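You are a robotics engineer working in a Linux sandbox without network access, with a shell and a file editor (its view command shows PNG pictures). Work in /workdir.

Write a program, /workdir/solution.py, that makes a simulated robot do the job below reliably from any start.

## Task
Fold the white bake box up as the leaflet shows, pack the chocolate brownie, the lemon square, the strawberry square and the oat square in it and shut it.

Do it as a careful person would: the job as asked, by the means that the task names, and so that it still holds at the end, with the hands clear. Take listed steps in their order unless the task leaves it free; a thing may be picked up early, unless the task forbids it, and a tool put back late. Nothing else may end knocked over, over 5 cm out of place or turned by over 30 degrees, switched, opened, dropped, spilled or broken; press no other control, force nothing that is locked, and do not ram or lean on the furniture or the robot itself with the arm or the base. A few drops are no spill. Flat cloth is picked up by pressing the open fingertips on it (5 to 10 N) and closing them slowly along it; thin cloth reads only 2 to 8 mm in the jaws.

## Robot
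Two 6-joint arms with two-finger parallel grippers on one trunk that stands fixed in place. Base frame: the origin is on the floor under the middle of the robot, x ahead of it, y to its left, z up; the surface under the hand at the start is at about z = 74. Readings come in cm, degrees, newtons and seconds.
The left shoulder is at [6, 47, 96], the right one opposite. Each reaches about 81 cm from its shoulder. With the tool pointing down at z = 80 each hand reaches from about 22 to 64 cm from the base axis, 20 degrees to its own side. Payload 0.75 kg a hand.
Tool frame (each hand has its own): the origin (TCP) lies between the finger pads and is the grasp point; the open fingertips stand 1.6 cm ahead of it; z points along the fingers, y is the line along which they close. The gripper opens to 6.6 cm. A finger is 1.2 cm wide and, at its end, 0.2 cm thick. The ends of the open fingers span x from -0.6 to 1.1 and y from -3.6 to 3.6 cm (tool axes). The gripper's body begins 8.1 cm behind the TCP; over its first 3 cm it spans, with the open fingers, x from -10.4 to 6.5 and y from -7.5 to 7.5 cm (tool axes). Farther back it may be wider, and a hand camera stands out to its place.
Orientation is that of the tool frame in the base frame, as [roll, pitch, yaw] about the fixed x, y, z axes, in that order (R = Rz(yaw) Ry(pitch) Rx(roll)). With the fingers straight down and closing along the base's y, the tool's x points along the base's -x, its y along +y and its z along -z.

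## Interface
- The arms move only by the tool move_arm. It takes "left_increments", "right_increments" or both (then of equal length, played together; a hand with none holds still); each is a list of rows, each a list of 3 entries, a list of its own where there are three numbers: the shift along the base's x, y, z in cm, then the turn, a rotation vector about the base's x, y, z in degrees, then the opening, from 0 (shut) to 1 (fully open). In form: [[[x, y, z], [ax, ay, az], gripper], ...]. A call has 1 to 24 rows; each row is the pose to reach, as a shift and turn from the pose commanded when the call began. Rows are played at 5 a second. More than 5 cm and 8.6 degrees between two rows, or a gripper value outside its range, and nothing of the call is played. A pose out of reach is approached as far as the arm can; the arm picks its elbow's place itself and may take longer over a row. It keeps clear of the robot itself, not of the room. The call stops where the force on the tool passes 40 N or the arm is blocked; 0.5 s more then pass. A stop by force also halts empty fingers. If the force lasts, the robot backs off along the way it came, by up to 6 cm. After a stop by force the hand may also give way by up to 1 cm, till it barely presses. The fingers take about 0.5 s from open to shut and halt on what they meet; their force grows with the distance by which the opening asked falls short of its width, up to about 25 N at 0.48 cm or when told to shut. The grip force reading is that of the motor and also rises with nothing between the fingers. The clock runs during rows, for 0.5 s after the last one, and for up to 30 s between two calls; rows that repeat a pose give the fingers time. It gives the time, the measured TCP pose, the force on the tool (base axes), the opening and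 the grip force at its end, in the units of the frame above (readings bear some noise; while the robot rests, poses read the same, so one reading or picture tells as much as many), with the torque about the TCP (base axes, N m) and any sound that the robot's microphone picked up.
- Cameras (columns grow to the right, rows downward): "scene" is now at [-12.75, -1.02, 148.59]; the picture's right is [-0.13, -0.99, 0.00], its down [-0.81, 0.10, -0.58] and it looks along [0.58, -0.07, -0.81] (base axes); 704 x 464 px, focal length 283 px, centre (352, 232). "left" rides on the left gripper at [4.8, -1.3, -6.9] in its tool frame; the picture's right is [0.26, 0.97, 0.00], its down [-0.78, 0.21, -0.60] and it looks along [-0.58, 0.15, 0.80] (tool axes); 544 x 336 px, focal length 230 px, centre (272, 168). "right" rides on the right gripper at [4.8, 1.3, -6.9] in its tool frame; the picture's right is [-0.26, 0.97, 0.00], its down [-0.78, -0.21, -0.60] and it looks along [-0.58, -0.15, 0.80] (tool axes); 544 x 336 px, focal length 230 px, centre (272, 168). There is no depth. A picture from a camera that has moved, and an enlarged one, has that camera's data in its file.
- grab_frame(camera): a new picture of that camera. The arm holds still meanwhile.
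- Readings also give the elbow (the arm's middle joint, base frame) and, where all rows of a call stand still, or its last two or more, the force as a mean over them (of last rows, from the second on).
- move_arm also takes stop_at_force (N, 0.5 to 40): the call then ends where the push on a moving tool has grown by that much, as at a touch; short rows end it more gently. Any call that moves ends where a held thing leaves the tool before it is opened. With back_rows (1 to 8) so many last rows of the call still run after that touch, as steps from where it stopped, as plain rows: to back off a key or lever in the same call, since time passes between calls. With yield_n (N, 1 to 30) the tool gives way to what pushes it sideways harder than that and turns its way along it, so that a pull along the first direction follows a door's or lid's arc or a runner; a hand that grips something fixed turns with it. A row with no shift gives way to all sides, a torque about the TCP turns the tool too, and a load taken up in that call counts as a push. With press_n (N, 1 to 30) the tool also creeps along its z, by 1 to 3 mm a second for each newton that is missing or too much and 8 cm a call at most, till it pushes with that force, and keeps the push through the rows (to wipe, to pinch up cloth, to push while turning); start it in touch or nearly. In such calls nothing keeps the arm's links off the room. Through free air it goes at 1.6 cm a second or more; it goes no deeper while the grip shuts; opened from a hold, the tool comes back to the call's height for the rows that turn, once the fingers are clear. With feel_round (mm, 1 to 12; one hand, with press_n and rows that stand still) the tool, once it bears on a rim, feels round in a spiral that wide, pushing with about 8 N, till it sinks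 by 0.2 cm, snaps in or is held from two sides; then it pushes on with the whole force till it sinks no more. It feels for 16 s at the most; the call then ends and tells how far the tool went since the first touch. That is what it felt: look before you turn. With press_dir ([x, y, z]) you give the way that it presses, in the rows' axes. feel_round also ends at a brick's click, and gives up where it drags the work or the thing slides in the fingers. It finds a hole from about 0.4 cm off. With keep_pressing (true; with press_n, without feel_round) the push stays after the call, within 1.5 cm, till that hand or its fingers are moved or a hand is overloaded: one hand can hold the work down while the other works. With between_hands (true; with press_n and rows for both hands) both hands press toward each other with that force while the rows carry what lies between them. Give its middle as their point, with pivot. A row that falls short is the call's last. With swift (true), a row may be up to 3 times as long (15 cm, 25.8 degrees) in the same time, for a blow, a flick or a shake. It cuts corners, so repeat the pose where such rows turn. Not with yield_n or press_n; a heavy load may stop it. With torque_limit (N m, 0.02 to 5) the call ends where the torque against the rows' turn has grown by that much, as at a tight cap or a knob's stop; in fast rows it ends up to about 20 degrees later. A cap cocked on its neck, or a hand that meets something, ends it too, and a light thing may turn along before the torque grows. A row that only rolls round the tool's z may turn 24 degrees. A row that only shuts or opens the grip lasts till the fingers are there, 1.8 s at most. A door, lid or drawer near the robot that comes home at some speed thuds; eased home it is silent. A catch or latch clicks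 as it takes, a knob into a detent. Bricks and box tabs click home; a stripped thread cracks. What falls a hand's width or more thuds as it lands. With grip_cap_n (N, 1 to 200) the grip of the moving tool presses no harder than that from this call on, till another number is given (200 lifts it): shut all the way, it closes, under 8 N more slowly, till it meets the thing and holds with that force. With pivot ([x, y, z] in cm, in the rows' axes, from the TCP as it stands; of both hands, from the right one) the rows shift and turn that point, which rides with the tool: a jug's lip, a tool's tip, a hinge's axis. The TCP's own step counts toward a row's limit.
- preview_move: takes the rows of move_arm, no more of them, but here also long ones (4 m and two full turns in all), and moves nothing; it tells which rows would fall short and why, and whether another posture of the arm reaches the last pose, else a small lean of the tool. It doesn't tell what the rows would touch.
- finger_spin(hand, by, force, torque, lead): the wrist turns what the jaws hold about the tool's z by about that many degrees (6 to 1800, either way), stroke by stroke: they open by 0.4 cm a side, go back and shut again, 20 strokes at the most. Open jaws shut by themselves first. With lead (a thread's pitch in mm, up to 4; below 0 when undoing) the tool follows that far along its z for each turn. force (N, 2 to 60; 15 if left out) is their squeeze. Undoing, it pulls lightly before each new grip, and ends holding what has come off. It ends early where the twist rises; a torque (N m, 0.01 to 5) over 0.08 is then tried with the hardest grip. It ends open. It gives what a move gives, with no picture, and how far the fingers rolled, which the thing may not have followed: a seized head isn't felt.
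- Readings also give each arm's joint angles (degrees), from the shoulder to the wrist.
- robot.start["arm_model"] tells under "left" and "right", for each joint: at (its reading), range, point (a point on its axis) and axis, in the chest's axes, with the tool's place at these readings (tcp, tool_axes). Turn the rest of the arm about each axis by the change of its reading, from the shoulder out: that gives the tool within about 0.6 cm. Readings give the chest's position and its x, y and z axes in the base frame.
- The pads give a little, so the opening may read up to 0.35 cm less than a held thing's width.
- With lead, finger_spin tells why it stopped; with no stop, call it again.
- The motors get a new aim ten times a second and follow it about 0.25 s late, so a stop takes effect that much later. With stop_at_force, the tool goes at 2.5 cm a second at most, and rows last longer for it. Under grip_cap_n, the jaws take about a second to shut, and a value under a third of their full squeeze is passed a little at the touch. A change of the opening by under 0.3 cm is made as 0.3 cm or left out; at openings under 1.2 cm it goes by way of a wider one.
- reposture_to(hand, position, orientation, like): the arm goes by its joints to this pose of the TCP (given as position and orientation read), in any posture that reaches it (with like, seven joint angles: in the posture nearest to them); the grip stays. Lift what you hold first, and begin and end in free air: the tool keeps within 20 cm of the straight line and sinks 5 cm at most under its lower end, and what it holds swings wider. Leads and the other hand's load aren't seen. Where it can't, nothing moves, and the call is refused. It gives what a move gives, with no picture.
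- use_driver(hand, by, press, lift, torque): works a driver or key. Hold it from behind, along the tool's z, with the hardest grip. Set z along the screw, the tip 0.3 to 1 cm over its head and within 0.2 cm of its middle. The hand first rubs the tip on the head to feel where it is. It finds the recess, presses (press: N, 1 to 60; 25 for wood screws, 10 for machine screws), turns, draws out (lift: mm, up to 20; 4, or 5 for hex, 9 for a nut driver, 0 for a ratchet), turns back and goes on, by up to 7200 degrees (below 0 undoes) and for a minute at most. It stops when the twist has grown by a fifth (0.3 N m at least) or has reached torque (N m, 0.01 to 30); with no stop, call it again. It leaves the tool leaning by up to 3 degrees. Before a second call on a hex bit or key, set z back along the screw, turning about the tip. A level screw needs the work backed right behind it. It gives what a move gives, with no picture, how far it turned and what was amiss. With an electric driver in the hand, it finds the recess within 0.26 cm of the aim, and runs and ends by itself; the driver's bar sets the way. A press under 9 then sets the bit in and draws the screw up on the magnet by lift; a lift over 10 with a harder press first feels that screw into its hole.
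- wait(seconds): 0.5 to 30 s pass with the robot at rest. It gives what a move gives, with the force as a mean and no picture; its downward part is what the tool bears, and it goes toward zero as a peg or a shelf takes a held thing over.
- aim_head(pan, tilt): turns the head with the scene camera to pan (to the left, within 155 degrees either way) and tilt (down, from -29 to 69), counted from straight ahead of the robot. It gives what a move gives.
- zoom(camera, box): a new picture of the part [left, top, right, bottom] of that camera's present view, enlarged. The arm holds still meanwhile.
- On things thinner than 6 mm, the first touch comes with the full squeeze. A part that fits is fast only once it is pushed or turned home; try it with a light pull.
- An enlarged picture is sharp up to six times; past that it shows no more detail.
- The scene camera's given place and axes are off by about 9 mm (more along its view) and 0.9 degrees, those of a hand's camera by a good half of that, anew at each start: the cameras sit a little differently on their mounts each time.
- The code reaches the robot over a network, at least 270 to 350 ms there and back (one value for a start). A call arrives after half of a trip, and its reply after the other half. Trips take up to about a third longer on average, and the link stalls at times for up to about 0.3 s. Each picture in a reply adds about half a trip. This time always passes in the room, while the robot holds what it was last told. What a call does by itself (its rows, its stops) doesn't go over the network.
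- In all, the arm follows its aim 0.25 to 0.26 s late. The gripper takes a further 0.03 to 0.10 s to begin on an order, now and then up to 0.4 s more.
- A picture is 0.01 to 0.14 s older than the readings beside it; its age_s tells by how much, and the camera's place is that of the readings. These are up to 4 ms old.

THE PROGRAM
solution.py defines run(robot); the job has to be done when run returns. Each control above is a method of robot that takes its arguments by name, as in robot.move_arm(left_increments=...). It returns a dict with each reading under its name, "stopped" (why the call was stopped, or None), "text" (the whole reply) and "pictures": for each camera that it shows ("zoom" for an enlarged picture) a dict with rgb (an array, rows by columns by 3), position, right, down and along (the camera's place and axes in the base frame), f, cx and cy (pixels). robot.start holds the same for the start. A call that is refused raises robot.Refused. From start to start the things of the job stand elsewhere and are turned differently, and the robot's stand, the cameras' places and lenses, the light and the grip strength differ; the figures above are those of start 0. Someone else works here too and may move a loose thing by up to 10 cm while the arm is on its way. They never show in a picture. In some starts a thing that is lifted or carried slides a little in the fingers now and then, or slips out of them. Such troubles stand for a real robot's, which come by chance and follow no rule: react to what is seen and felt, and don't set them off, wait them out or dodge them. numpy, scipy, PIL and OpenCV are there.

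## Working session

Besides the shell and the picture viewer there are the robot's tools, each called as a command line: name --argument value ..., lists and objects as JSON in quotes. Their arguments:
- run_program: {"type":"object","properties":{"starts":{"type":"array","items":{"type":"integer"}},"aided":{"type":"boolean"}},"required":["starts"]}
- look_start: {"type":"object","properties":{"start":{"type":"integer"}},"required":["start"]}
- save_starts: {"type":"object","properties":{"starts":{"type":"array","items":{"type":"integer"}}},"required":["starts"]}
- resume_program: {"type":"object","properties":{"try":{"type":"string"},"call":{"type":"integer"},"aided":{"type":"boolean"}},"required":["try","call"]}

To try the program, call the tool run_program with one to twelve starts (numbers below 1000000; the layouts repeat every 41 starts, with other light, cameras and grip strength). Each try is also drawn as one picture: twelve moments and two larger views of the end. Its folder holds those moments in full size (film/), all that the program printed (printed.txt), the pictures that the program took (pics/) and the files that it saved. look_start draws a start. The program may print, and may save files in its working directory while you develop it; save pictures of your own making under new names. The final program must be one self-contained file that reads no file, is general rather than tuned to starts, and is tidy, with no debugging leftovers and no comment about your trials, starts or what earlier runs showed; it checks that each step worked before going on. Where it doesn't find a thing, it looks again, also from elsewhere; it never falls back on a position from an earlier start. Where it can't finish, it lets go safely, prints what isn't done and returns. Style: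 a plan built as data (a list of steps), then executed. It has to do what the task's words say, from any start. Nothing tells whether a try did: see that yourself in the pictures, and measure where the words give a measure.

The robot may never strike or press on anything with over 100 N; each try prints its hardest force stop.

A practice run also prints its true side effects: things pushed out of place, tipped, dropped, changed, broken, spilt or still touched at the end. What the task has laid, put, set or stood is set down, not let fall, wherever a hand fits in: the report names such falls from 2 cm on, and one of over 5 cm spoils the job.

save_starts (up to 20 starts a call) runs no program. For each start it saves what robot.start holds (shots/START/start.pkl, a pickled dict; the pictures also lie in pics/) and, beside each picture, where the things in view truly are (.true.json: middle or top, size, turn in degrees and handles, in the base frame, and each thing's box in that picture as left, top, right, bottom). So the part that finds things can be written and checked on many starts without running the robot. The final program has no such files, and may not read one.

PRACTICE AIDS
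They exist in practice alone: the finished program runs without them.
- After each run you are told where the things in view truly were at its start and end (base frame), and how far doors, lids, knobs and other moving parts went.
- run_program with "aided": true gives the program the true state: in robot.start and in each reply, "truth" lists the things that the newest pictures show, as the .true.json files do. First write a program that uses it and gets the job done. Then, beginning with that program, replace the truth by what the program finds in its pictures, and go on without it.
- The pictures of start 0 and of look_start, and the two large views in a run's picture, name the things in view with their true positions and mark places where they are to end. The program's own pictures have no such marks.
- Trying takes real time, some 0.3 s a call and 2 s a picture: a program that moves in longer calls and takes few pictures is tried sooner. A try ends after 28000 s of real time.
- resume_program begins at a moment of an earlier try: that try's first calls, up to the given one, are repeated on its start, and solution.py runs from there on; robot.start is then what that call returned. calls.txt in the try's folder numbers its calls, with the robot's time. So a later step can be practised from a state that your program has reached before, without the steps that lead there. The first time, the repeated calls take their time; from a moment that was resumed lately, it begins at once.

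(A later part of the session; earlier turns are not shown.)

```bash
cd /workdir; wc -l src/*.py; ls runs | tail -12
```

```text
   179 src/a_base.py
   116 src/b_box.py
   335 src/c_sight.py
   131 src/c_taste.py
   216 src/d_rig.py
    92 src/dev.py
   414 src/e_work.py
   379 src/f_fold.py
   169 src/g_lid.py
   186 src/h_pack.py
    88 src/z_plan.py
  2305 total
088_start0
088_start1
088_start14
088_start18
088_start3
088_start8
089_start1
089_start12
089_start14
089_start16
089_start3
089_start8
```

```bash
cd /workdir; cat src/a_base.py src/b_box.py
```

```text
"""Fold the white bake box, pack the four cakes in it and shut it.

Lengths are in cm, forces in N, joint values and rotation vectors in radians,
all other angles in degrees.
"""
import re
from contextlib import contextmanager, suppress
from copy import deepcopy
from dataclasses import dataclass, field, replace
from functools import cache, partial
from itertools import permutations
from typing import Callable

import cv2
import numpy as np
from scipy.spatial.transform import Rotation

TABLE = 74.0
UP = np.array([0.0, 0.0, 1.0])


class Trouble(Exception):
    """A step has not worked."""


# --------------------------------------------------------------------------
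# Rotations
# --------------------------------------------------------------------------

def unit(v):
    return v / (np.linalg.norm(v, axis=-1, keepdims=True) + 1e-12)


def rotation(vector):
    return Rotation.from_rotvec(vector).as_matrix()


def rotation_vector(R):
    return Rotation.from_matrix(R).as_rotvec()


def turn(axis, degrees):
    return rotation(unit(np.asarray(axis, float)) * np.radians(degrees))


def angle_between(A, B):
    return np.degrees(np.linalg.norm(rotation_vector(A @ B.T)))


def about_y(a):
    c, s = np.cos(a), np.sin(a)
    return np.array([[c, 0, s], [0, 1, 0], [-s, 0, c]])


def about_z(a):
    c, s = np.cos(a), np.sin(a)
    return np.array([[c, -s, 0], [s, c, 0], [0, 0, 1]])


def sine(degrees):
    return np.sin(np.radians(degrees))


def cosine(degrees):
    return np.cos(np.radians(degrees))


def heading(degrees):
    return about_z(np.radians(degrees))[:, 0]


def bearing(v):
    return np.degrees(np.arctan2(v[1], v[0]))


def pointing_down(closing):
    """The tool's axes with the fingers straight down and closing along a level direction."""
    return np.column_stack([np.cross(UP, closing), closing, -UP])


def leaning(toward, degrees):
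    """The turn that carries the wrist over toward a level direction."""
    return turn(np.cross(UP, toward), degrees)


# --------------------------------------------------------------------------
# The arms
# --------------------------------------------------------------------------

SIDE = {"left": 1, "right": -1}
PLATFORM_FRONT, PLATFORM_TOP = 16.5, 83.3    # of the base that the arms stand on
UPPER_ARM, ELBOW_OFFSET, FOREARM, HAND = 30.585, np.radians(11.23), 30.0, 19.97
JOINT_LOW = np.radians([-175, -104, 2, -175, -105, -175])
JOINT_HIGH = np.radians([175, 70, 178, 175, 126, 175])
FULL_GAP = 6.6


def shoulder(hand):
    return np.array([6.0, 47.0 * SIDE[hand], 96.0])


def chain(hand, q):
    """The TCP, the tool's axes, and each joint's axis and a point on it."""
    s, root = SIDE[hand], shoulder(hand)
    waist = about_z(-s * q[0])
    elbow = root + waist @ about_y(q[1] + ELBOW_OFFSET)[:, 2] * UPPER_ARM
    forearm = waist @ about_y(q[1] + q[2])
    wrist = elbow + forearm[:, 2] * FOREARM
    rolled = forearm @ about_z(-s * q[3])
    R = rolled @ about_y(q[4]) @ about_z(-s * q[5])
    axes = np.array([-s * UP, waist[:, 1], waist[:, 1], -s * forearm[:, 2], rolled[:, 1], -s * R[:, 2]])
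    return wrist + R[:, 2] * HAND, R, axes, np.array([root, root, elbow, wrist, wrist, wrist])


def forward(hand, q):
    return chain(hand, q)[:2]


def inverse(hand, p, R, near=np.array([0, 0, 0, 0, 1.5, 0])):
    """The joint values for a tool pose, with the elbow up and the wrist nearest to a posture."""
    s, d = SIDE[hand], p - R[:, 2] * HAND - shoulder(hand)
    span = np.clip(np.linalg.norm(d), 1.0, UPPER_ARM + FOREARM - 1e-3)
    slope = np.arctan2(np.hypot(d[0], d[1]), d[2])
    q1 = -s * np.arctan2(d[1], d[0])
    q2 = slope - np.arccos((UPPER_ARM ** 2 + span ** 2 - FOREARM ** 2) / (2 * UPPER_ARM * span)) - ELBOW_OFFSET
    q3 = slope + np.arccos((FOREARM ** 2 + span ** 2 - UPPER_ARM ** 2) / (2 * FOREARM * span)) - q2
    M = (about_z(-s * q1) @ about_y(q2 + q3)).T @ R
    bend, roll, spin = np.arccos(np.clip(M[2, 2], -1, 1)), np.arctan2(M[1, 2], M[0, 2]), np.arctan2(M[2, 1], -M[2, 0])
    wrists = np.array([[-s * roll, bend, -s * spin], [-s * (roll + np.pi), -bend, -s * (spin + np.pi)]])
    change = (wrists - near[3:] + np.pi) % (2 * np.pi) - np.pi
    return np.r_[q1, q2, q3, near[3:] + change[np.argmin(np.abs(change).sum(1))]]


def gravity_torques(hand, q):
    """What the links' weight puts on each joint, in N m."""
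    tcp, _, axes, points = chain(hand, q)
    root, elbow, wrist = points[1:4]
    links = [(0.79, root + 0.7 * (elbow - root), 2), (0.32, elbow + 0.35 * (wrist - elbow), 3),
             (0.41, elbow + 0.83 * (wrist - elbow), 4), (0.115, wrist + 0.23 * (tcp - wrist), 5),
             (0.6, wrist + 0.65 * (tcp - wrist), 6)]
    torques = np.zeros(6)
    for mass, middle, joints in links:
        torques[:joints] -= 0.0981 * mass * np.cross(axes, middle - points)[:joints, 2]
    return torques


def fingertip(side, width):
    """A fingertip (side -1 or 1), or the point between them (0), in the tool's frame."""
    return np.array([0.25, side * width / 2, 1.6])


def finger_edges(side):
    """Points along the four edges of a finger (or of both, shut: side 0), from its tip, in the tool's axes."""
    return np.array([(x * (0.6 + 0.25 * h), y * (0.2 + 0.38 * h) * (y * side >= 0), -h)
                     for h in np.arange(0, 5.5, 0.1) for x in (-1, 1) for y in (-1, 1)])


def hand_spheres(hand, width):
    """Balls (x, y, z, radius) that fill the gripper above its fingers, in the tool's frame."""
    balls = [(0, y, -9.8, 2.5) for y in (-5.4, -2.7, 0, 2.7, 5.4)]
    balls += [(0.2, s * (width / 2 + 1.3), -5.6, 2.4) for s in (-1, 1)]
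    balls += [(0, 0, -13, 4), (0, 0, -16.5, 3.6), (0, 0, -20, 3.8), (-7.8, 0, -10.6, 3.2), (-4.2, 0, -12.5, 2.4),
              (5.0, -1.3 * SIDE[hand], -7.4, 1.8)]
    return np.array(balls, float)


def finger_spheres(width):
    return np.array([(0.25, s * (width / 2 + 0.5 * r), z, r) for s in (-1, 1)
                     for z, r in ((1.0, 0.6), (-0.2, 1.0), (-1.7, 1.5), (-3.4, 2.0))])


def arm_spheres(hand, q, width):
    """Balls that fill a whole arm, in the base frame; the fingers' eight come first."""
    tcp, R, _, points = chain(hand, q)
    balls = np.vstack([finger_spheres(width), hand_spheres(hand, width)])
    balls[:, :3] = balls[:, :3] @ R.T + tcp
    links = [np.c_[np.linspace(a, b, 8), np.full(8, r)] for a, b, r in ((*points[2:4], 4.0), (*points[1:3], 5.0))]
    return np.vstack([balls, *links])


# --------------------------------------------------------------------------
# The box: x runs across it, y from its front to the lid, the origin lies
# under the middle of its floor
# --------------------------------------------------------------------------

CARD = 0.3


@dataclass
class Panel:
    """A part of the flat blank."""
    parent: str     # the panel that it hangs on
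    crease: tuple   # the middle of that crease
    out: tuple      # the way from the crease to the panel's far edge
    outline: list
    cut: list       # which sides of the outline are cut edges

    def __post_init__(self):
        self.crease, self.out = np.array([*self.crease, 0.0]), np.array([*self.out, 0.0])
        self.outline = np.array(self.outline, float)
        self.axis = np.cross(self.out, UP)
        self.length = max(step for step in np.arange(0, 17, 0.05) if cv2.pointPolygonTest(
            np.float32(self.outline), tuple((self.crease + step * self.out)[:2]), True) > -0.01)
        self.hull = cv2.convexHull(np.float32(self.outline))[:, 0].astype(float)
        self.normals = unit(np.roll(self.hull, -1, 0) - self.hull)[:, ::-1] * [1, -1]

    def beyond(self, points):
        """How far points of the panel's plane lie outside it; less than zero inside."""
        return (points[:, :2] @ self.normals.T - (self.hull * self.normals).sum(1)).max(1)


def blank_panels():
    def whole(half):
        return half + [(-x, y) for x, y in half[::-1]]

    inner = [(7.9, -14.25), (7.65, -18.9), (6.2, -18.9), (6.0, -19.2), (3.0, -19.2), (2.8, -18.9)]
    panels = {
        "floor": Panel(None, (0, 0), (0, 1), whole([(8.15, -8.65), (8.15, 8.65)]), []),
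        "front wall": Panel("floor", (0, -8.65), (0, -1), whole([(8.3, -8.65), (8.3, -13.55)]), [0, 2]),
        "wall top": Panel("front wall", (0, -13.55), (0, -1), whole([(7.9, -13.55), (7.9, -14.25)]), []),
        "inner wall": Panel("wall top", (0, -14.25), (0, -1), whole(inner), [0, 1, 3, 5, 7, 9, 10]),
        "back wall": Panel("floor", (0, 8.65), (0, 1), whole([(8.15, 8.65), (8.15, 13.65)]), [0, 2]),
        "lid": Panel("back wall", (0, 13.65), (0, 1), whole([(7.75, 13.65), (7.75, 29.95)]), []),
        "lid flap": Panel("lid", (0, 29.95), (0, 1), whole([(7.25, 29.95), (6.05, 34.05)]), [0, 1, 2]),
    }
    side = [(8.15, -8.4), (13, -8.4), (13, 8.4), (8.15, 8.4)]
    front_ear = [(8.5, -8.4), (8.5, -14.25), (11.9, -14.25), (12.85, -12.2), (12.85, -8.4)]
    back_ear = [(8.5, 8.4), (8.5, 14.1), (11.9, 14.1), (12.85, 12.1), (12.85, 8.4)]
    wing = [(7.75, 14.3), (8.6, 14.4), (9.3, 14.9), (10.3, 15.9), (11.8, 18.8), (11.8, 27.7), (7.75, 29.3)]
    for name, s in (("left", -1), ("right", 1)):
        flip = np.array([s, 1])
        panels[f"{name} side"] = Panel("floor", (8.15 * s, 0), (s, 0), side * flip, [1])
        panels[f"{name} front ear"] = Panel(f"{name} side", (10.7 * s, -8.4), (0, -1), front_ear * flip, [0, 1, 2, 3])
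        panels[f"{name} back ear"] = Panel(f"{name} side", (10.7 * s, 8.4), (0, 1), back_ear * flip, [0, 1, 2, 3])
        panels[f"{name} lid wing"] = Panel("lid", (7.75 * s, 23.2), (s, 0), wing * flip, [2, 3, 4, 5])
    return panels


def edge_points(spacing=0.4):
    """Points along the panels' outlines and the slots: place, outward direction, panel, and whether it is cut there."""
    points = []
    for number, panel in enumerate(PANELS.values()):
        for k, (a, b) in enumerate(zip(panel.outline, np.roll(panel.outline, -1, 0))):
            length = np.linalg.norm(b - a)
            out = np.array([b[1] - a[1], a[0] - b[0]]) / length
            out *= np.sign(out @ (a - panel.outline.mean(0)))
            for u in np.linspace(0.2, length - 0.2, int(length / spacing)):
                points.append((*(a + (b - a) * u / length), 0, *out, 0, number, k in panel.cut))
    for x in np.arange(3.0, 6.1, spacing):
        points += [(s * x, y, 0, 0, out, 0, 0, True) for s in (-1, 1) for y, out in ((-7.7, -1), (-8.15, 1))]
    points = np.array(points)
    return points[:, :3], points[:, 3:6], points[:, 6].astype(int), points[:, 7].astype(bool)


def springs_back_to(angle):
    """Where a crease comes to rest that was bent this far."""
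    return 0.59 * angle - 7


def lineage(name):
    """The creases that a panel hangs on."""
    return [name] + lineage(PANELS[name].parent) if PANELS[name].parent else []


PANELS = blank_panels()
NUMBER = {name: k for k, name in enumerate(PANELS)}
CARRIES = np.array([[other in lineage(name) for other in PANELS] for name in PANELS])
PANELS_ON = {name: [other for other, panel in PANELS.items() if panel.parent == name] for name in PANELS}
EDGE_POINT, EDGE_OUT, EDGE_PANEL, EDGE_CUT = edge_points()


def panel_frames(folds):
    """Each panel's turn and shift from the flat blank's mid-plane into the box's frame."""
    R, t = np.tile(np.eye(3), (len(PANELS), 1, 1)), np.tile(UP * CARD / 2, (len(PANELS), 1))
    bends = rotation(np.array([p.axis for p in PANELS.values()]) * np.radians(folds)[:, None])
    for k, panel in enumerate(PANELS.values()):
        if panel.parent:
            j = NUMBER[panel.parent]
            R[k], t[k] = R[j] @ bends[k], t[j] + R[j] @ (panel.crease - bends[k] @ panel.crease)
    return R, t


def box_corners(folds):
    """Each panel's corners in the box's frame."""
    return [panel.hull @ R[:, :2].T + t for panel, R, t in zip(PANELS.values(), *panel_frames(folds))]


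def hidden_by_panels(points, owners, eye, frames):
    hidden = np.zeros(len(points), bool)
    for k, (panel, R, t) in enumerate(zip(PANELS.values(), *frames)):
        a, b = (eye - t) @ R, (points - t) @ R
        crossing = np.flatnonzero((a[2] * b[:, 2] < 0) & (owners != k))
        at = a[:2] + (b[crossing, :2] - a[:2]) * (a[2] / (a[2] - b[crossing, 2]))[:, None]
        hidden[crossing] |= panel.beyond(at) < 0
    return hidden
```

```bash
cd /workdir; cat src/d_rig.py
```

```text
# --------------------------------------------------------------------------
# Moving the arms
# --------------------------------------------------------------------------

STIFFNESS = np.array([155, 286, 450, 68, 76, 40])        # of the joints, N m per radian
FRICTION = np.array([0.13, 0.45, 0.42, 0.15, 0.2, 0.12])  # how far they lag, degrees


@dataclass
class Pose:
    """Where a fingertip (side -1 or 1) or the point between the two (0) is to be."""
    tip: np.ndarray
    R: np.ndarray
    gap: float = FULL_GAP   # the opening that is asked for
    side: int = 0
    width: float = None     # the opening to expect, where the fingers meet something
    push: np.ndarray = field(default_factory=lambda: np.zeros(3))

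    @property
    def opening(self):
        return self.gap if self.width is None else self.width

    @property
    def tcp(self):
        return self.tip - self.R @ fingertip(self.side, self.opening)

    def but(self, **changes):
        return replace(self, **changes)

    def shifted(self, by):
        return replace(self, tip=self.tip + by)

    def above(self, level):
        return self.shifted(UP * max(0.0, level - self.tip[2]))

    def backed(self, by):
        return self.shifted(-by * self.R[:, 2])

    def toward(self, goal, share):
        """The pose that share of the way to the goal; the goal's fingertip goes straight."""
        def blend(a, b):
            return a + (b - a) * share

        start = self.tcp + self.R @ fingertip(goal.side, self.opening)
        gap = blend(self.gap, goal.gap) if self.gap and goal.gap else goal.gap
        return Pose(blend(start, goal.tip), rotation(rotation_vector(goal.R @ self.R.T) * share) @ self.R, gap,
                    goal.side, blend(self.opening, goal.opening), blend(self.push, goal.push))


class Arm:
    """One arm's readings and commands. Commands lead the wanted pose by what the joints lag and sag."""

    def __init__(self, hand, sight, reply):
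        self.hand, self.sight = hand, sight
        self.direction, self.extra, self.trim = np.zeros(6), np.zeros(6), np.zeros((2, 6))
        self.read(reply)
        self.anchor(FULL_GAP)

    def read(self, reply):
        R = Rotation.from_euler("xyz", reply[f"{self.hand}_orientation"], degrees=True).as_matrix()
        joints = np.radians(np.delete(reply[f"{self.hand}_joint angles"], 2))
        self.q_read = inverse(self.hand, np.array(reply[f"{self.hand}_position"]), R, joints)
        self.width, self.grip = reply[f"{self.hand}_width"], reply[f"{self.hand}_gripper_force"]
        self.force = np.array(reply[f"{self.hand}_ft_force"])

    @property
    def q(self):
        return self.q_read + self.sight.offsets(self.hand)

    def now(self, side=0):
        tcp, R = forward(self.hand, self.q)
        return Pose(tcp + R @ fingertip(side, self.width), R, self.width, side)

    def anchor(self, gap):
        """Start anew from where the arm stands, when its last command is not known."""
        self.wanted, self.q_wanted, self.adrift = self.now().but(gap=gap, width=self.width), self.q, True
        self.command = forward(self.hand, self.q_read)

    def command_for(self, pose):
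        """The TCP pose to command next in order to come to a pose."""
        q = inverse(self.hand, pose.tcp, pose.R, self.q_wanted)
        reversal = 0.005 if pose.push.any() else 0.0005
        direction = np.clip(self.direction + (q - self.q_wanted) / reversal, -1, 1)
        self.direction, self.extra = direction, self.extra * (direction * self.direction > 0)
        self.wanted, self.q_wanted = pose, q
        weight, (_, _, axes, points) = gravity_torques(self.hand, q), chain(self.hand, q)
        load = np.cross(axes, (pose.tip - points) / 100) @ pose.push
        lag = np.radians(FRICTION + [0, 0.09 * abs(weight - load)[1], 0, 0, 0, 0]) + self.trim[0]
        lag *= np.interp(np.linalg.norm(pose.push), [0, 12], [1, 0.35])
        lead = lag * self.direction + self.trim[1] + self.extra + (load - weight) / STIFFNESS
        lead[1] += np.radians(0.075 * (weight[1] - 5.6))
        return forward(self.hand, q - self.sight.offsets(self.hand) + lead)

    def learn(self, q_before):
        """After a move through free air, correct the lead by a part of what was missed."""
        moved = abs(self.q - q_before) > np.radians(1.0)
        self.trim += 0.15 * moved * np.clip(self.q_wanted - self.q, -0.01, 0.01) * [self.direction, np.ones(6)]

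    def make_up(self):
        """Let the next command make up for what the joints have missed."""
        missed = self.q_wanted - self.q
        self.extra = (self.extra + missed) * (missed * self.direction > 0)
        self.q_wanted = self.q


class Rig:
    """The robot's controls, in true coordinates."""

    def __init__(self, robot):
        self.robot, self.sight, self.reply = robot, Sight(), robot.start
        self.arms = {hand: Arm(hand, self.sight, robot.start) for hand in SIDE}
        self.clicks = 0

    def call(self, control, **arguments):
        try:
            reply = getattr(self.robot, control)(**arguments)
        except self.robot.Refused as refusal:
            raise Trouble(f"{control} was refused: {refusal}")
        self.clicks += sum(line.count("click") for line in reply["text"].splitlines() if "heard" in line)
        return reply

    def act(self, control, **arguments):
        self.reply = self.call(control, **arguments)
        for arm in self.arms.values():
            arm.read(self.reply)
        return self.reply

    def developed(self, picture, hand):
        shot = Shot(picture, hand, self.arms)
        self.sight.block_arms(shot)
        return shot

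    def shot(self, hand=None):
        camera = hand or "scene"
        return self.developed(self.call("grab_frame", camera=camera)["pictures"][camera], hand)

    def close_up(self, wide, points):
        """An enlarged part of a wide shot's view that shows these points."""
        R, p = self.sight.camera(wide)
        uv, size = wide.pixels((points - p) @ R), np.array(wide.card.shape[::-1])
        half = size * min(0.5, max(((uv.max(0) - uv.min(0)) / 2 + 8) / size))
        middle = np.clip((uv.max(0) + uv.min(0)) / 2, half, size - half)
        reply = self.call("zoom", camera=wide.hand or "scene", box=[*(middle - half), *(middle + half)])
        return self.developed(reply["pictures"]["zoom"], wide.hand)

    def command_anew(self, arm, p, R):
        arm.adrift = True
        self.act("reposture_to", hand=arm.hand, position=list(p), like=self.reply[f"{arm.hand}_joint angles"],
                 orientation=list(Rotation.from_matrix(R).as_euler("xyz", degrees=True)))
        arm.command, arm.adrift = (p, R), False

    def settle(self, hand):
        """Make an arm's commanded pose known again. It has to be in free air."""
        arm = self.arms[hand]
        if arm.adrift:
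            arm.anchor(arm.wanted.gap)
            self.command_anew(arm, *arm.command)

    def move(self, paths, step=2.5, spin=6.0, jaw=3.0, hold=1, free=False, **options):
        """Take one or both hands through lists of poses.

        A row shifts by at most step, turns by at most spin and changes the opening by at most jaw.
        """
        arms = [self.arms[hand] for hand in paths]
        before, rows = [arm.q for arm in arms], [[(*arm.command, None) for arm in arms]]
        for goals in zip(*paths.values()):
            starts = [arm.wanted for arm in arms]
            count = max(max(np.linalg.norm(a.tcp - b.tcp) / step, angle_between(a.R, b.R) / spin,
                            abs(a.opening - b.opening) / jaw, np.linalg.norm(a.push - b.push) / 8, 0.1)
                        for a, b in zip(starts, goals))
            for share in np.linspace(0, 1, int(np.ceil(count)) + 1)[1:]:
                poses = [a.toward(b, share) for a, b in zip(starts, goals)]
                rows += self.split(rows[-1], [(*arm.command_for(pose), pose.gap) for arm, pose in zip(arms, poses)])
            for arm, goal in zip(arms, goals):
                arm.wanted = goal
        rows = rows[1:] + rows[-1:] * hold
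        while rows:
            rows = self.play(arms, rows[:24], options) + rows[24:]
        if free:
            for arm, q in zip(arms, before):
                arm.learn(q)

    @staticmethod
    def split(last, row):
        """Rows that lead on to the given one within the limits of a row."""
        count = int(np.ceil(max(max(np.linalg.norm(b[0] - a[0]) / 4.9, angle_between(a[1], b[1]) / 8.4, 0.1)
                                for a, b in zip(last, row))))
        return [[(a[0] + (b[0] - a[0]) * u, rotation(rotation_vector(b[1] @ a[1].T) * u) @ a[1], b[2])
                 for a, b in zip(last, row)] for u in np.linspace(0, 1, count + 1)[1:]]

    def play(self, arms, rows, options):
        """Play rows. Where the call ends only because the fingers lost touch of a thing, give back the rest."""
        increments = {}
        for arm, own in zip(arms, zip(*rows)):
            p0, R0 = arm.command
            increments[f"{arm.hand}_increments"] = [
                [list(p - p0), list(np.degrees(rotation_vector(R @ R0.T))), float(np.clip(gap / FULL_GAP, 0, 1))]
                for p, R, gap in own]
            arm.command = own[-1][:2]
        reply = self.act("move_arm", **increments, **options)
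        let_loose = re.search(r"row (\d+)[^\n]*held thing left", reply["text"])
        if let_loose:
            rest = rows[min(int(let_loose[1]), len(rows)) - 1:]
            for arm, (p, R, _) in zip(arms, rest[0]):
                arm.command = p, R
            for arm in self.arms.values():
                if not arm.adrift or arm in arms:
                    self.command_anew(arm, *arm.command)
            return rest
        if reply["stopped"] or "as far as" in reply["text"]:
            gaps = {arm: gap for arm, (_, _, gap) in zip(arms, rows[-1])}
            for arm in self.arms.values():
                arm.anchor(gaps.get(arm, arm.wanted.gap))
            raise Trouble(f"a move ended early ({reply['stopped'] or 'out of reach'})")
        return []
```

```bash
cd /workdir; cat src/e_work.py
```

```text
# --------------------------------------------------------------------------
# The bench
# --------------------------------------------------------------------------

LEAFLET_FOOT, LEAFLET_SIDE = 52.0, 2.0       # the leaflet stands no nearer and no farther right
HEAD_TILT = 52
REST = {hand: Pose(np.array([24.0, 58.0 * s, 101.0]), pointing_down(heading(90 + 32 * s))) for hand, s in SIDE.items()}
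LOOKOUT = {hand: Pose(np.array([36.0, 16.0 * s, 102.0]), pointing_down(heading(90))) for hand, s in SIDE.items()}


def other(hand):
    return "left" if hand == "right" else "right"


def posture(hand, pose):
    """The joint values for a pose, with the hand not flipped over."""
    q = inverse(hand, pose.tcp, pose.R)
    if q[4] < 0:
        q[3:] = (np.array([q[3] + np.pi, -q[4], q[5] + np.pi]) + np.pi) % (2 * np.pi) - np.pi
    return q


def slack(hand, *poses):
    """How far (degrees) the arm stays from its joints' ends and from a straight wrist or elbow along these poses."""
    q, least = posture(hand, poses[0]), np.inf
    for pose in poses:
        q = inverse(hand, pose.tcp, pose.R, q)
        margin = min(*(q - JOINT_LOW), *(JOINT_HIGH - q), q[2] - 0.4, q[4] - 0.25, 2.5 - abs(q[3]))
        least = min(least, np.degrees(margin) - 5 * np.linalg.norm(forward(hand, q)[0] - pose.tcp))
    return least


def hands_apart(poses):
    """The gap between the two arms in these poses."""
    a, b = (arm_spheres(hand, posture(hand, pose), pose.opening) for hand, pose in poses.items())
    return (np.linalg.norm(a[:, None, :3] - b[:, :3], axis=2) - a[:, None, 3] - b[:, 3]).min()


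def body_balls(hand, pose):
    balls = hand_spheres(hand, pose.opening)
    return np.c_[balls[:, :3] @ pose.R.T + pose.tcp, balls[:, 3]]


def finger_points(pose):
    return np.vstack([finger_edges(s)[::5] + fingertip(s, pose.opening) for s in (-1, 1)]) @ pose.R.T + pose.tcp


class Bench:
    """The robot, and what is known of the things on the table."""

    def __init__(self, robot):
        self.rig = Rig(robot)
        self.sight, self.arms = self.rig.sight, self.rig.arms
        self.overview = None        # the scene camera's wide shot
        self.white = {}             # the card's colour in each camera
        self.near_edge, self.far_edge = PLATFORM_FRONT, LEAFLET_FOOT
        self.slate, self.cakes = None, {}
        self.holding = None         # how the right hand holds the box down

    # ---- the box's frame

    def axes(self):
        return about_z(np.radians(self.sight.place[2]))

    def at(self, x, y, z=0.0):
        return np.array([*self.sight.place[:2], TABLE]) + self.axes() @ [x, y, z]

    def way(self, x, y):
        return self.axes() @ [x, y, 0.0]

    def within(self, point):
        """A point in the box's frame."""
        return (point - self.at(0, 0)) @ self.axes()

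    def folds_but(self, folds):
        return [folds.get(name, angle) for name, angle in zip(PANELS, self.sight.folds)]

    def on(self, name, point, folds={}):
        """A point of a panel (given on the flat blank) and the panel's axes, as it stands or with other folds."""
        R, t = (part[NUMBER[name]] for part in panel_frames(self.folds_but(folds)))
        return self.at(*(R @ point + t)), self.axes() @ R

    def corners(self):
        return np.vstack(box_corners(self.sight.folds)) @ self.axes().T + self.at(0, 0)

    @contextmanager
    def supposing(self, place, folds={}):
        """Reckon for a while as if the box stood elsewhere or were folded otherwise."""
        actual = self.sight.x.copy()
        self.sight.x[self.sight.PART["place"].start:] = [*place, *self.folds_but(folds)]
        try:
            yield
        finally:
            self.sight.x = actual

    # ---- room for the hands

    def clearance(self, hand, pose, but=(), fingers=False):
        """How far the gripper's body, or the whole gripper, stays from the box, leaving some panels aside."""
        balls = body_balls(hand, pose)
        if fingers:
            balls = np.vstack([balls, np.insert(finger_points(pose), 3, 0, axis=1)])
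        middles, gaps = self.within(balls[:, :3]), []
        for (name, panel), R, t in zip(PANELS.items(), *panel_frames(self.sight.folds)):
            if not set(lineage(name)) & set(but):
                local = (middles - t) @ R
                gaps.append(np.hypot(np.maximum(panel.beyond(local), 0), local[:, 2]) - balls[:, 3])
        return np.min(gaps) - CARD / 2

    def room(self, hand, pose):
        """How far the gripper's body stays from the robot's platform and the leaflet's stand."""
        (x, y, z), radii = body_balls(hand, pose)[:, :3].T, body_balls(hand, pose)[:, 3]
        platform = np.maximum(x - PLATFORM_FRONT, z - PLATFORM_TOP) - 2
        leaflet = np.maximum(LEAFLET_SIDE - y, 0.85 * (self.far_edge - x) + 0.5 * (z - TABLE))
        return (np.minimum(platform, leaflet) - radii).min()

    def headroom(self, hand, pose):
        """How far the gripper's body stays from the table, the slate and the cakes."""
        middles, radii = np.split(body_balls(hand, pose), [3], axis=1)
        over_slate = np.maximum(outside(middles, self.slate, SLATE_HALF), middles[:, 2] - TABLE - SLATE_HEIGHT)
        gaps = [middles[:, 2] - TABLE, over_slate, *(cake.gap_to(middles) for cake in self.cakes.values())]
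        return (np.min(gaps, 0) - radii[:, 0]).min()

    def ease(self, hand, *poses):
        """How well an arm takes these poses: below zero it does not, at one it does so with ease."""
        return min(1, slack(hand, *poses) / 8, *(0.5 + self.room(hand, pose) / 5 for pose in poses),
                   *(self.headroom(hand, pose) - 0.3 for pose in poses))

    def clear_of_slate(self, place, *parts):
        """A place for the box, moved to the left until these rectangles of its frame miss the slate."""
        place, slate = np.array(place, float), placed(rectangle(-SLATE_HALF, SLATE_HALF), self.slate)
        while any(overlap(placed(rectangle(*part), place), slate) for part in parts):
            place[1] += 0.25
        return place

    # ---- moving

    def move(self, hand, *poses, **options):
        self.rig.move({hand: poses}, **options)

    def home_in(self, hand, within=0.2):
        """Bring a hand that bears little or no load closer to where it was sent."""
        arm = self.arms[hand]
        for _ in range(3):
            if np.linalg.norm(arm.now().tcp - arm.wanted.tcp) > within:
                arm.make_up()
                self.move(hand, arm.wanted)

    def by_joints(self, hand, start, goal):
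        """The poses on the way from one to another when all joints turn evenly."""
        a, b = inverse(hand, start.tcp, start.R, self.arms[hand].q_wanted), posture(hand, goal)
        return [Pose(tcp + R @ fingertip(0, 0), R, goal.gap)
                for tcp, R in map(partial(forward, hand), np.linspace(a, b, int(np.degrees(abs(b - a).max()) / 6) + 2))]

    def travel(self, hand, goal, height=None):
        """Go up to a height, over by the joints and down to a pose."""
        arm, level = self.arms[hand], TABLE + (height or max(7, self.corners()[:, 2].max() - TABLE + 3))
        start, over, arm.extra = arm.wanted.but(push=np.zeros(3)).above(level), goal.above(level), np.zeros(6)
        if arm.adrift:
            self.move(hand, start)
            self.rig.settle(hand)
        path = [pose.above(min(start.tip[2], over.tip[2])) for pose in self.by_joints(hand, start, over)]
        for pose in path[:int(0.3 * (len(path) - 1)) + 1]:
            pose.gap = start.gap
        self.move(hand, *path, goal, step=4.5, spin=8.0, hold=2, free=True)
        if np.linalg.norm(arm.now().tcp - goal.tcp) > 1.3:
            arm.adrift = True
            self.rig.settle(hand)
            self.move(hand, goal, hold=2)

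    def approach(self, hand, goal, height=None):
        self.travel(hand, goal, height)
        self.confirm()

    def park(self, hand, height=None):
        if np.linalg.norm(self.arms[hand].wanted.tip - REST[hand].tip) > 1:
            self.travel(hand, REST[hand], height)

    def withdraw(self, hand):
        """Take a hand off whatever it touches."""
        arm = self.arms[hand]
        self.holding = self.holding if hand == "left" else None
        if np.linalg.norm(arm.wanted.tip - REST[hand].tip) > 1:
            pose = arm.wanted.but(push=np.zeros(3), width=None)
            if arm.width > 0.2:
                pose.gap = min(FULL_GAP, arm.width + 1)
            self.move(hand, pose.backed(0.6), pose.backed(5).shifted(UP * 2), step=2)

    def back_off(self):
        """Get both hands clear, as far as that can be done."""
        for act in (self.withdraw, self.park, self.park):
            for hand in SIDE:
                with suppress(Trouble):
                    act(hand)

    def bear_down(self, hand, pose, force):
        """Press on, from a pose in touch, until the arm's reading shows a force."""
        push = force + 4
        for _ in range(4):
            self.move(hand, pose.but(push=-push * UP), step=1.2, hold=2)
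            lack = force - self.arms[hand].force[2]
            if lack < 2.5:
                break
            push += min(lack, 9)

    def hold_down(self, hand, pose, force):
        self.approach(hand, pose.shifted(UP * 4))
        self.move(hand, pose.shifted(UP * 0.6), hold=2)
        self.home_in(hand, 0.3)
        self.bear_down(hand, pose, force)

    def hold_with(self, hold):
        """Let the right hand hold the box in a way, or not at all. After a stop it has to take hold anew."""
        if self.holding and (hold is not self.holding or self.arms["right"].adrift):
            self.withdraw("right")
            self.park("right")
        if hold and not self.holding:
            hold(self)
            self.holding = hold

    # ---- looking

    def expect_folding(self, name, goal, neighbours):
        """A crease is about to be bent toward an angle. It may stay as it is, and its neighbours may give."""
        start, end = self.sight.fold(name), springs_back_to(goal)
        self.sight.doubt(neighbours, 4)
        self.sight.expect_fold(name, (start + max(start, end)) / 2, max(5, (end - start) / 3.5))

    def box_shot(self):
        return self.rig.close_up(self.overview, self.corners())

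    def confirm(self):
        """Make sure that the box still stands where it stood."""
        evidence = self.sight.evidence(self.box_shot(), self.sight.x)
        if np.isfinite(evidence).sum() > 30 and np.nanmean(evidence) < 0.5:
            raise Trouble("the box has been moved")

    def look(self):
        return self.sight.see(self.box_shot())

    def turn_head(self, pan):
        self.rig.act("aim_head", pan=pan, tilt=HEAD_TILT)
        self.overview = self.rig.shot()
        return self.overview

    def wide_shots(self):
        """Shots of the table from one standpoint after another, for as long as they are asked for."""
        self.hold_with(None)
        for hand in SIDE:
            self.park(hand, 24)
        yield self.turn_head(0)
        for hand in SIDE:
            self.travel(hand, LOOKOUT[hand], 26)
            yield self.rig.shot(hand)
            self.park(hand, 26)
        yield self.turn_head(15)

    def search(self):
        """Find the box wherever it stands."""
        for shot in self.wide_shots():
            self.sight.search(shot)
            if self.sight.see(self.rig.close_up(shot, self.corners())):
                return
        raise Trouble("the box was not found")

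    def clear_view(self):
        for hand in ["left"] if self.holding else SIDE:
            self.park(hand)

    def check(self):
        """See how the box stands now."""
        self.clear_view()
        self.sight.loosen(0.8, 1.5)
        if not self.look():
            self.sight.loosen(1.0, 2.9)
            self.search()

    def check_with_cakes(self):
        self.check()
        self.find_cakes()

    def beside(self, cake):
        return [other for other in self.cakes.values() if other is not cake]

    def base_height(self, point):
        """How high the ground is under a cake at a place."""
        if outside(point, self.sight.place, 8) < 0:
            return CARD
        return SLATE_HEIGHT if outside(point, self.slate, SLATE_HALF) < 0 else 0.0

    def find_cakes(self):
        """Find the slate and all the cakes, each first where it is thought to be."""
        thought, self.cakes = {name: [cake.middle] for name, cake in self.cakes.items()}, {}
        for wide in self.wide_shots():
            white = self.white[wide.hand]
            spots = spot_cakes(self.sight, wide, white)
            if not wide.hand:
                loose = [spot for own in spots.values() for spot in own[:1] if outside(spot, self.sight.place, 10) > 0]
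                self.slate = find_slate(self.sight, wide, white, self.near_edge, loose)
            for name in [name for name in TINTS if name not in self.cakes]:
                for spot in [*thought.get(name, []), *spots[name]]:
                    middle = np.array([*spot[:2], TABLE + self.base_height(spot) + CAKE_HEIGHT / 2])
                    shot = self.rig.close_up(wide, middle + 3 * CAKE_CORNERS)
                    cake = fit_cake(self.sight, shot, white, middle, 3.0)
                    centred = abs(cake.middle - middle).max() < 3.0
                    if centred and cake.fit > PLAIN_FIT and kind_of(self.sight, shot, white, cake) == name:
                        self.cakes[name] = cake
                        break
            if len(self.cakes) == len(TINTS):
                return
        raise Trouble("not found: " + ", ".join(set(TINTS) - set(self.cakes)))


# --------------------------------------------------------------------------
# Getting to know the table, the arms and the cameras
# --------------------------------------------------------------------------

def viewpoints(bench, hand, count, seed):
    """Varied poses from which a hand's camera sees much of the blank's outline."""
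    lens, random, poses = bench.rig.shot(hand), np.random.default_rng(seed), []
    edges = EDGE_POINT[EDGE_CUT] @ bench.axes().T + bench.at(0, 0)
    for _ in range(6000):
        toward, closing = map(heading, random.uniform(0, 360, 2))
        pose = Pose(random.uniform([24, -25, TABLE + 7], [48, 55, TABLE + 17]),
                    leaning(toward, random.uniform(0, 35)) @ pointing_down(closing))
        seen = ((edges - pose.tcp) @ pose.R - lens.p) @ lens.R
        uv = lens.pixels(seen)
        shown = (uv > 10).all(1) & (uv < [534, 115]).all(1) & (np.linalg.norm(seen, axis=1) < 36)
        if shown.sum() > 90 and slack(hand, pose, pose.above(TABLE + 12)) > 8:
            x, _, _, radius = arm_spheres(hand, posture(hand, pose), FULL_GAP).T
            if (x + radius).max() < 54 and (x - radius)[:21].min() > PLATFORM_FRONT + 2:
                poses.append(pose)
    joints = np.array([posture(hand, pose) for pose in poses]) * [3, 2, 2, 1.5, 1.5, 1]
    chosen = [0]
    while len(chosen) < min(count, len(poses)):
        chosen.append(np.argmax(np.linalg.norm(joints[:, None] - joints[chosen], axis=2).min(1)))
    return [poses[k] for k in sorted(chosen, key=lambda k: joints[k, 5])]


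def survey(bench, attempt):
    """Find the flat blank, and learn the arms' and cameras' errors from views of it."""
    sight = bench.sight
    sight.reset()
    bench.search()
    first, views = sight.x.copy(), {}
    for hand in SIDE:
        views[hand] = []
        for pose in viewpoints(bench, hand, 10, attempt):
            bench.travel(hand, pose, 12)
            shot = bench.rig.shot(hand)
            if sight.see(shot):
                views[hand].append(shot)
        bench.park(hand, 12)
    views[None] = [bench.rig.close_up(bench.turn_head(0), bench.corners())]
    if sight.agreement(views[None][0], first) < 0.7 or min(len(views[hand]) for hand in SIDE) < 6:
        raise Trouble("the blank was moved or hardly seen")
    estimate = sight.x
    sight.reset()
    sight.expect_place(estimate[sight.PART["place"]], 2.0)
    sight.x, sight.P = sight.refine(views[None] + views["left"] + views["right"], estimate)
    sight.keep_errors()
    bench.white = {camera: np.median([shot.white for shot in shots], 0) for camera, shots in views.items()}
    bench.near_edge = find_table_edge(sight, bench.overview, bench.corners()[:, 0].min() - 1)
    bench.far_edge = max(LEAFLET_FOOT, bench.corners()[:, 0].max() - 5)


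# --------------------------------------------------------------------------
# Sliding the box
# --------------------------------------------------------------------------

def slide(bench, goal, force=24):
    """Press both fingertips on the flat back wall and take the box to a place (x, y, yaw).

    The box only turns with the fingers while it slides, so a short way is made longer by a detour.
    """
    start, ahead = bench.sight.place, bench.within(bench.corners())[:, 1].min()
    spare = max(0.0, abs(goal[2] - start[2]) / 1.5 - np.linalg.norm((goal - start)[:2])) / 2
    places = [start, bench.clear_of_slate((start + goal) / 2 + [0, spare, 0], ((-10, ahead - 1), (10, 0))), goal]

    def poses_for(x, lean, side):
        for place in places:
            with bench.supposing(place):
                yield Pose(bench.at(x, 12.1, CARD + 0.6 * sine(lean)),
                           leaning(bench.way(0, 1), lean) @ pointing_down(bench.way(side, 0)))

    ways = [list(poses_for(x, lean, side)) for lean in (0, 15, 28) for x in (0, -2, 2, 4) for side in (-1, 1)]
    poses = max(ways, key=lambda way: bench.ease("left", *way))
    bench.approach("left", poses[0].shifted(UP * 3))
    bench.sight.expect_place(goal, 1.5)
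    bench.move("left", poses[0].shifted(UP * 0.3), poses[0].but(push=-force * UP), step=1.2)
    path = []
    for a, b in zip(poses, poses[1:]):
        push = force * (0.45 * unit(b.tip - a.tip) - UP)
        path += [a.but(push=push), b.but(push=push)]
    bench.move("left", *path, poses[-1].but(push=-force * UP), step=1.5, spin=3, hold=2)
    bench.move("left", poses[-1].shifted(UP * 0.5), poses[-1].shifted(UP * 8))


def bring(bench, goal, closely):
    """Slide the box to a place, unless it stands about there already. There is least room toward the slate."""
    def within(x, y, yaw):
        miss = bench.sight.place - goal
        return (abs(miss) < [x, y, yaw]).all() and miss[1] > -1.2

    for attempt in range(5):
        if within(1.2, 1.2, 4) if attempt == 1 or (closely and not attempt) else within(2.2, 2.6, 6):
            return
        bench.hold_with(None)
        slide(bench, goal)
        bench.check()
    if not within(2.2, 2.6, 8):
        raise Trouble("the box does not slide to its place")
```

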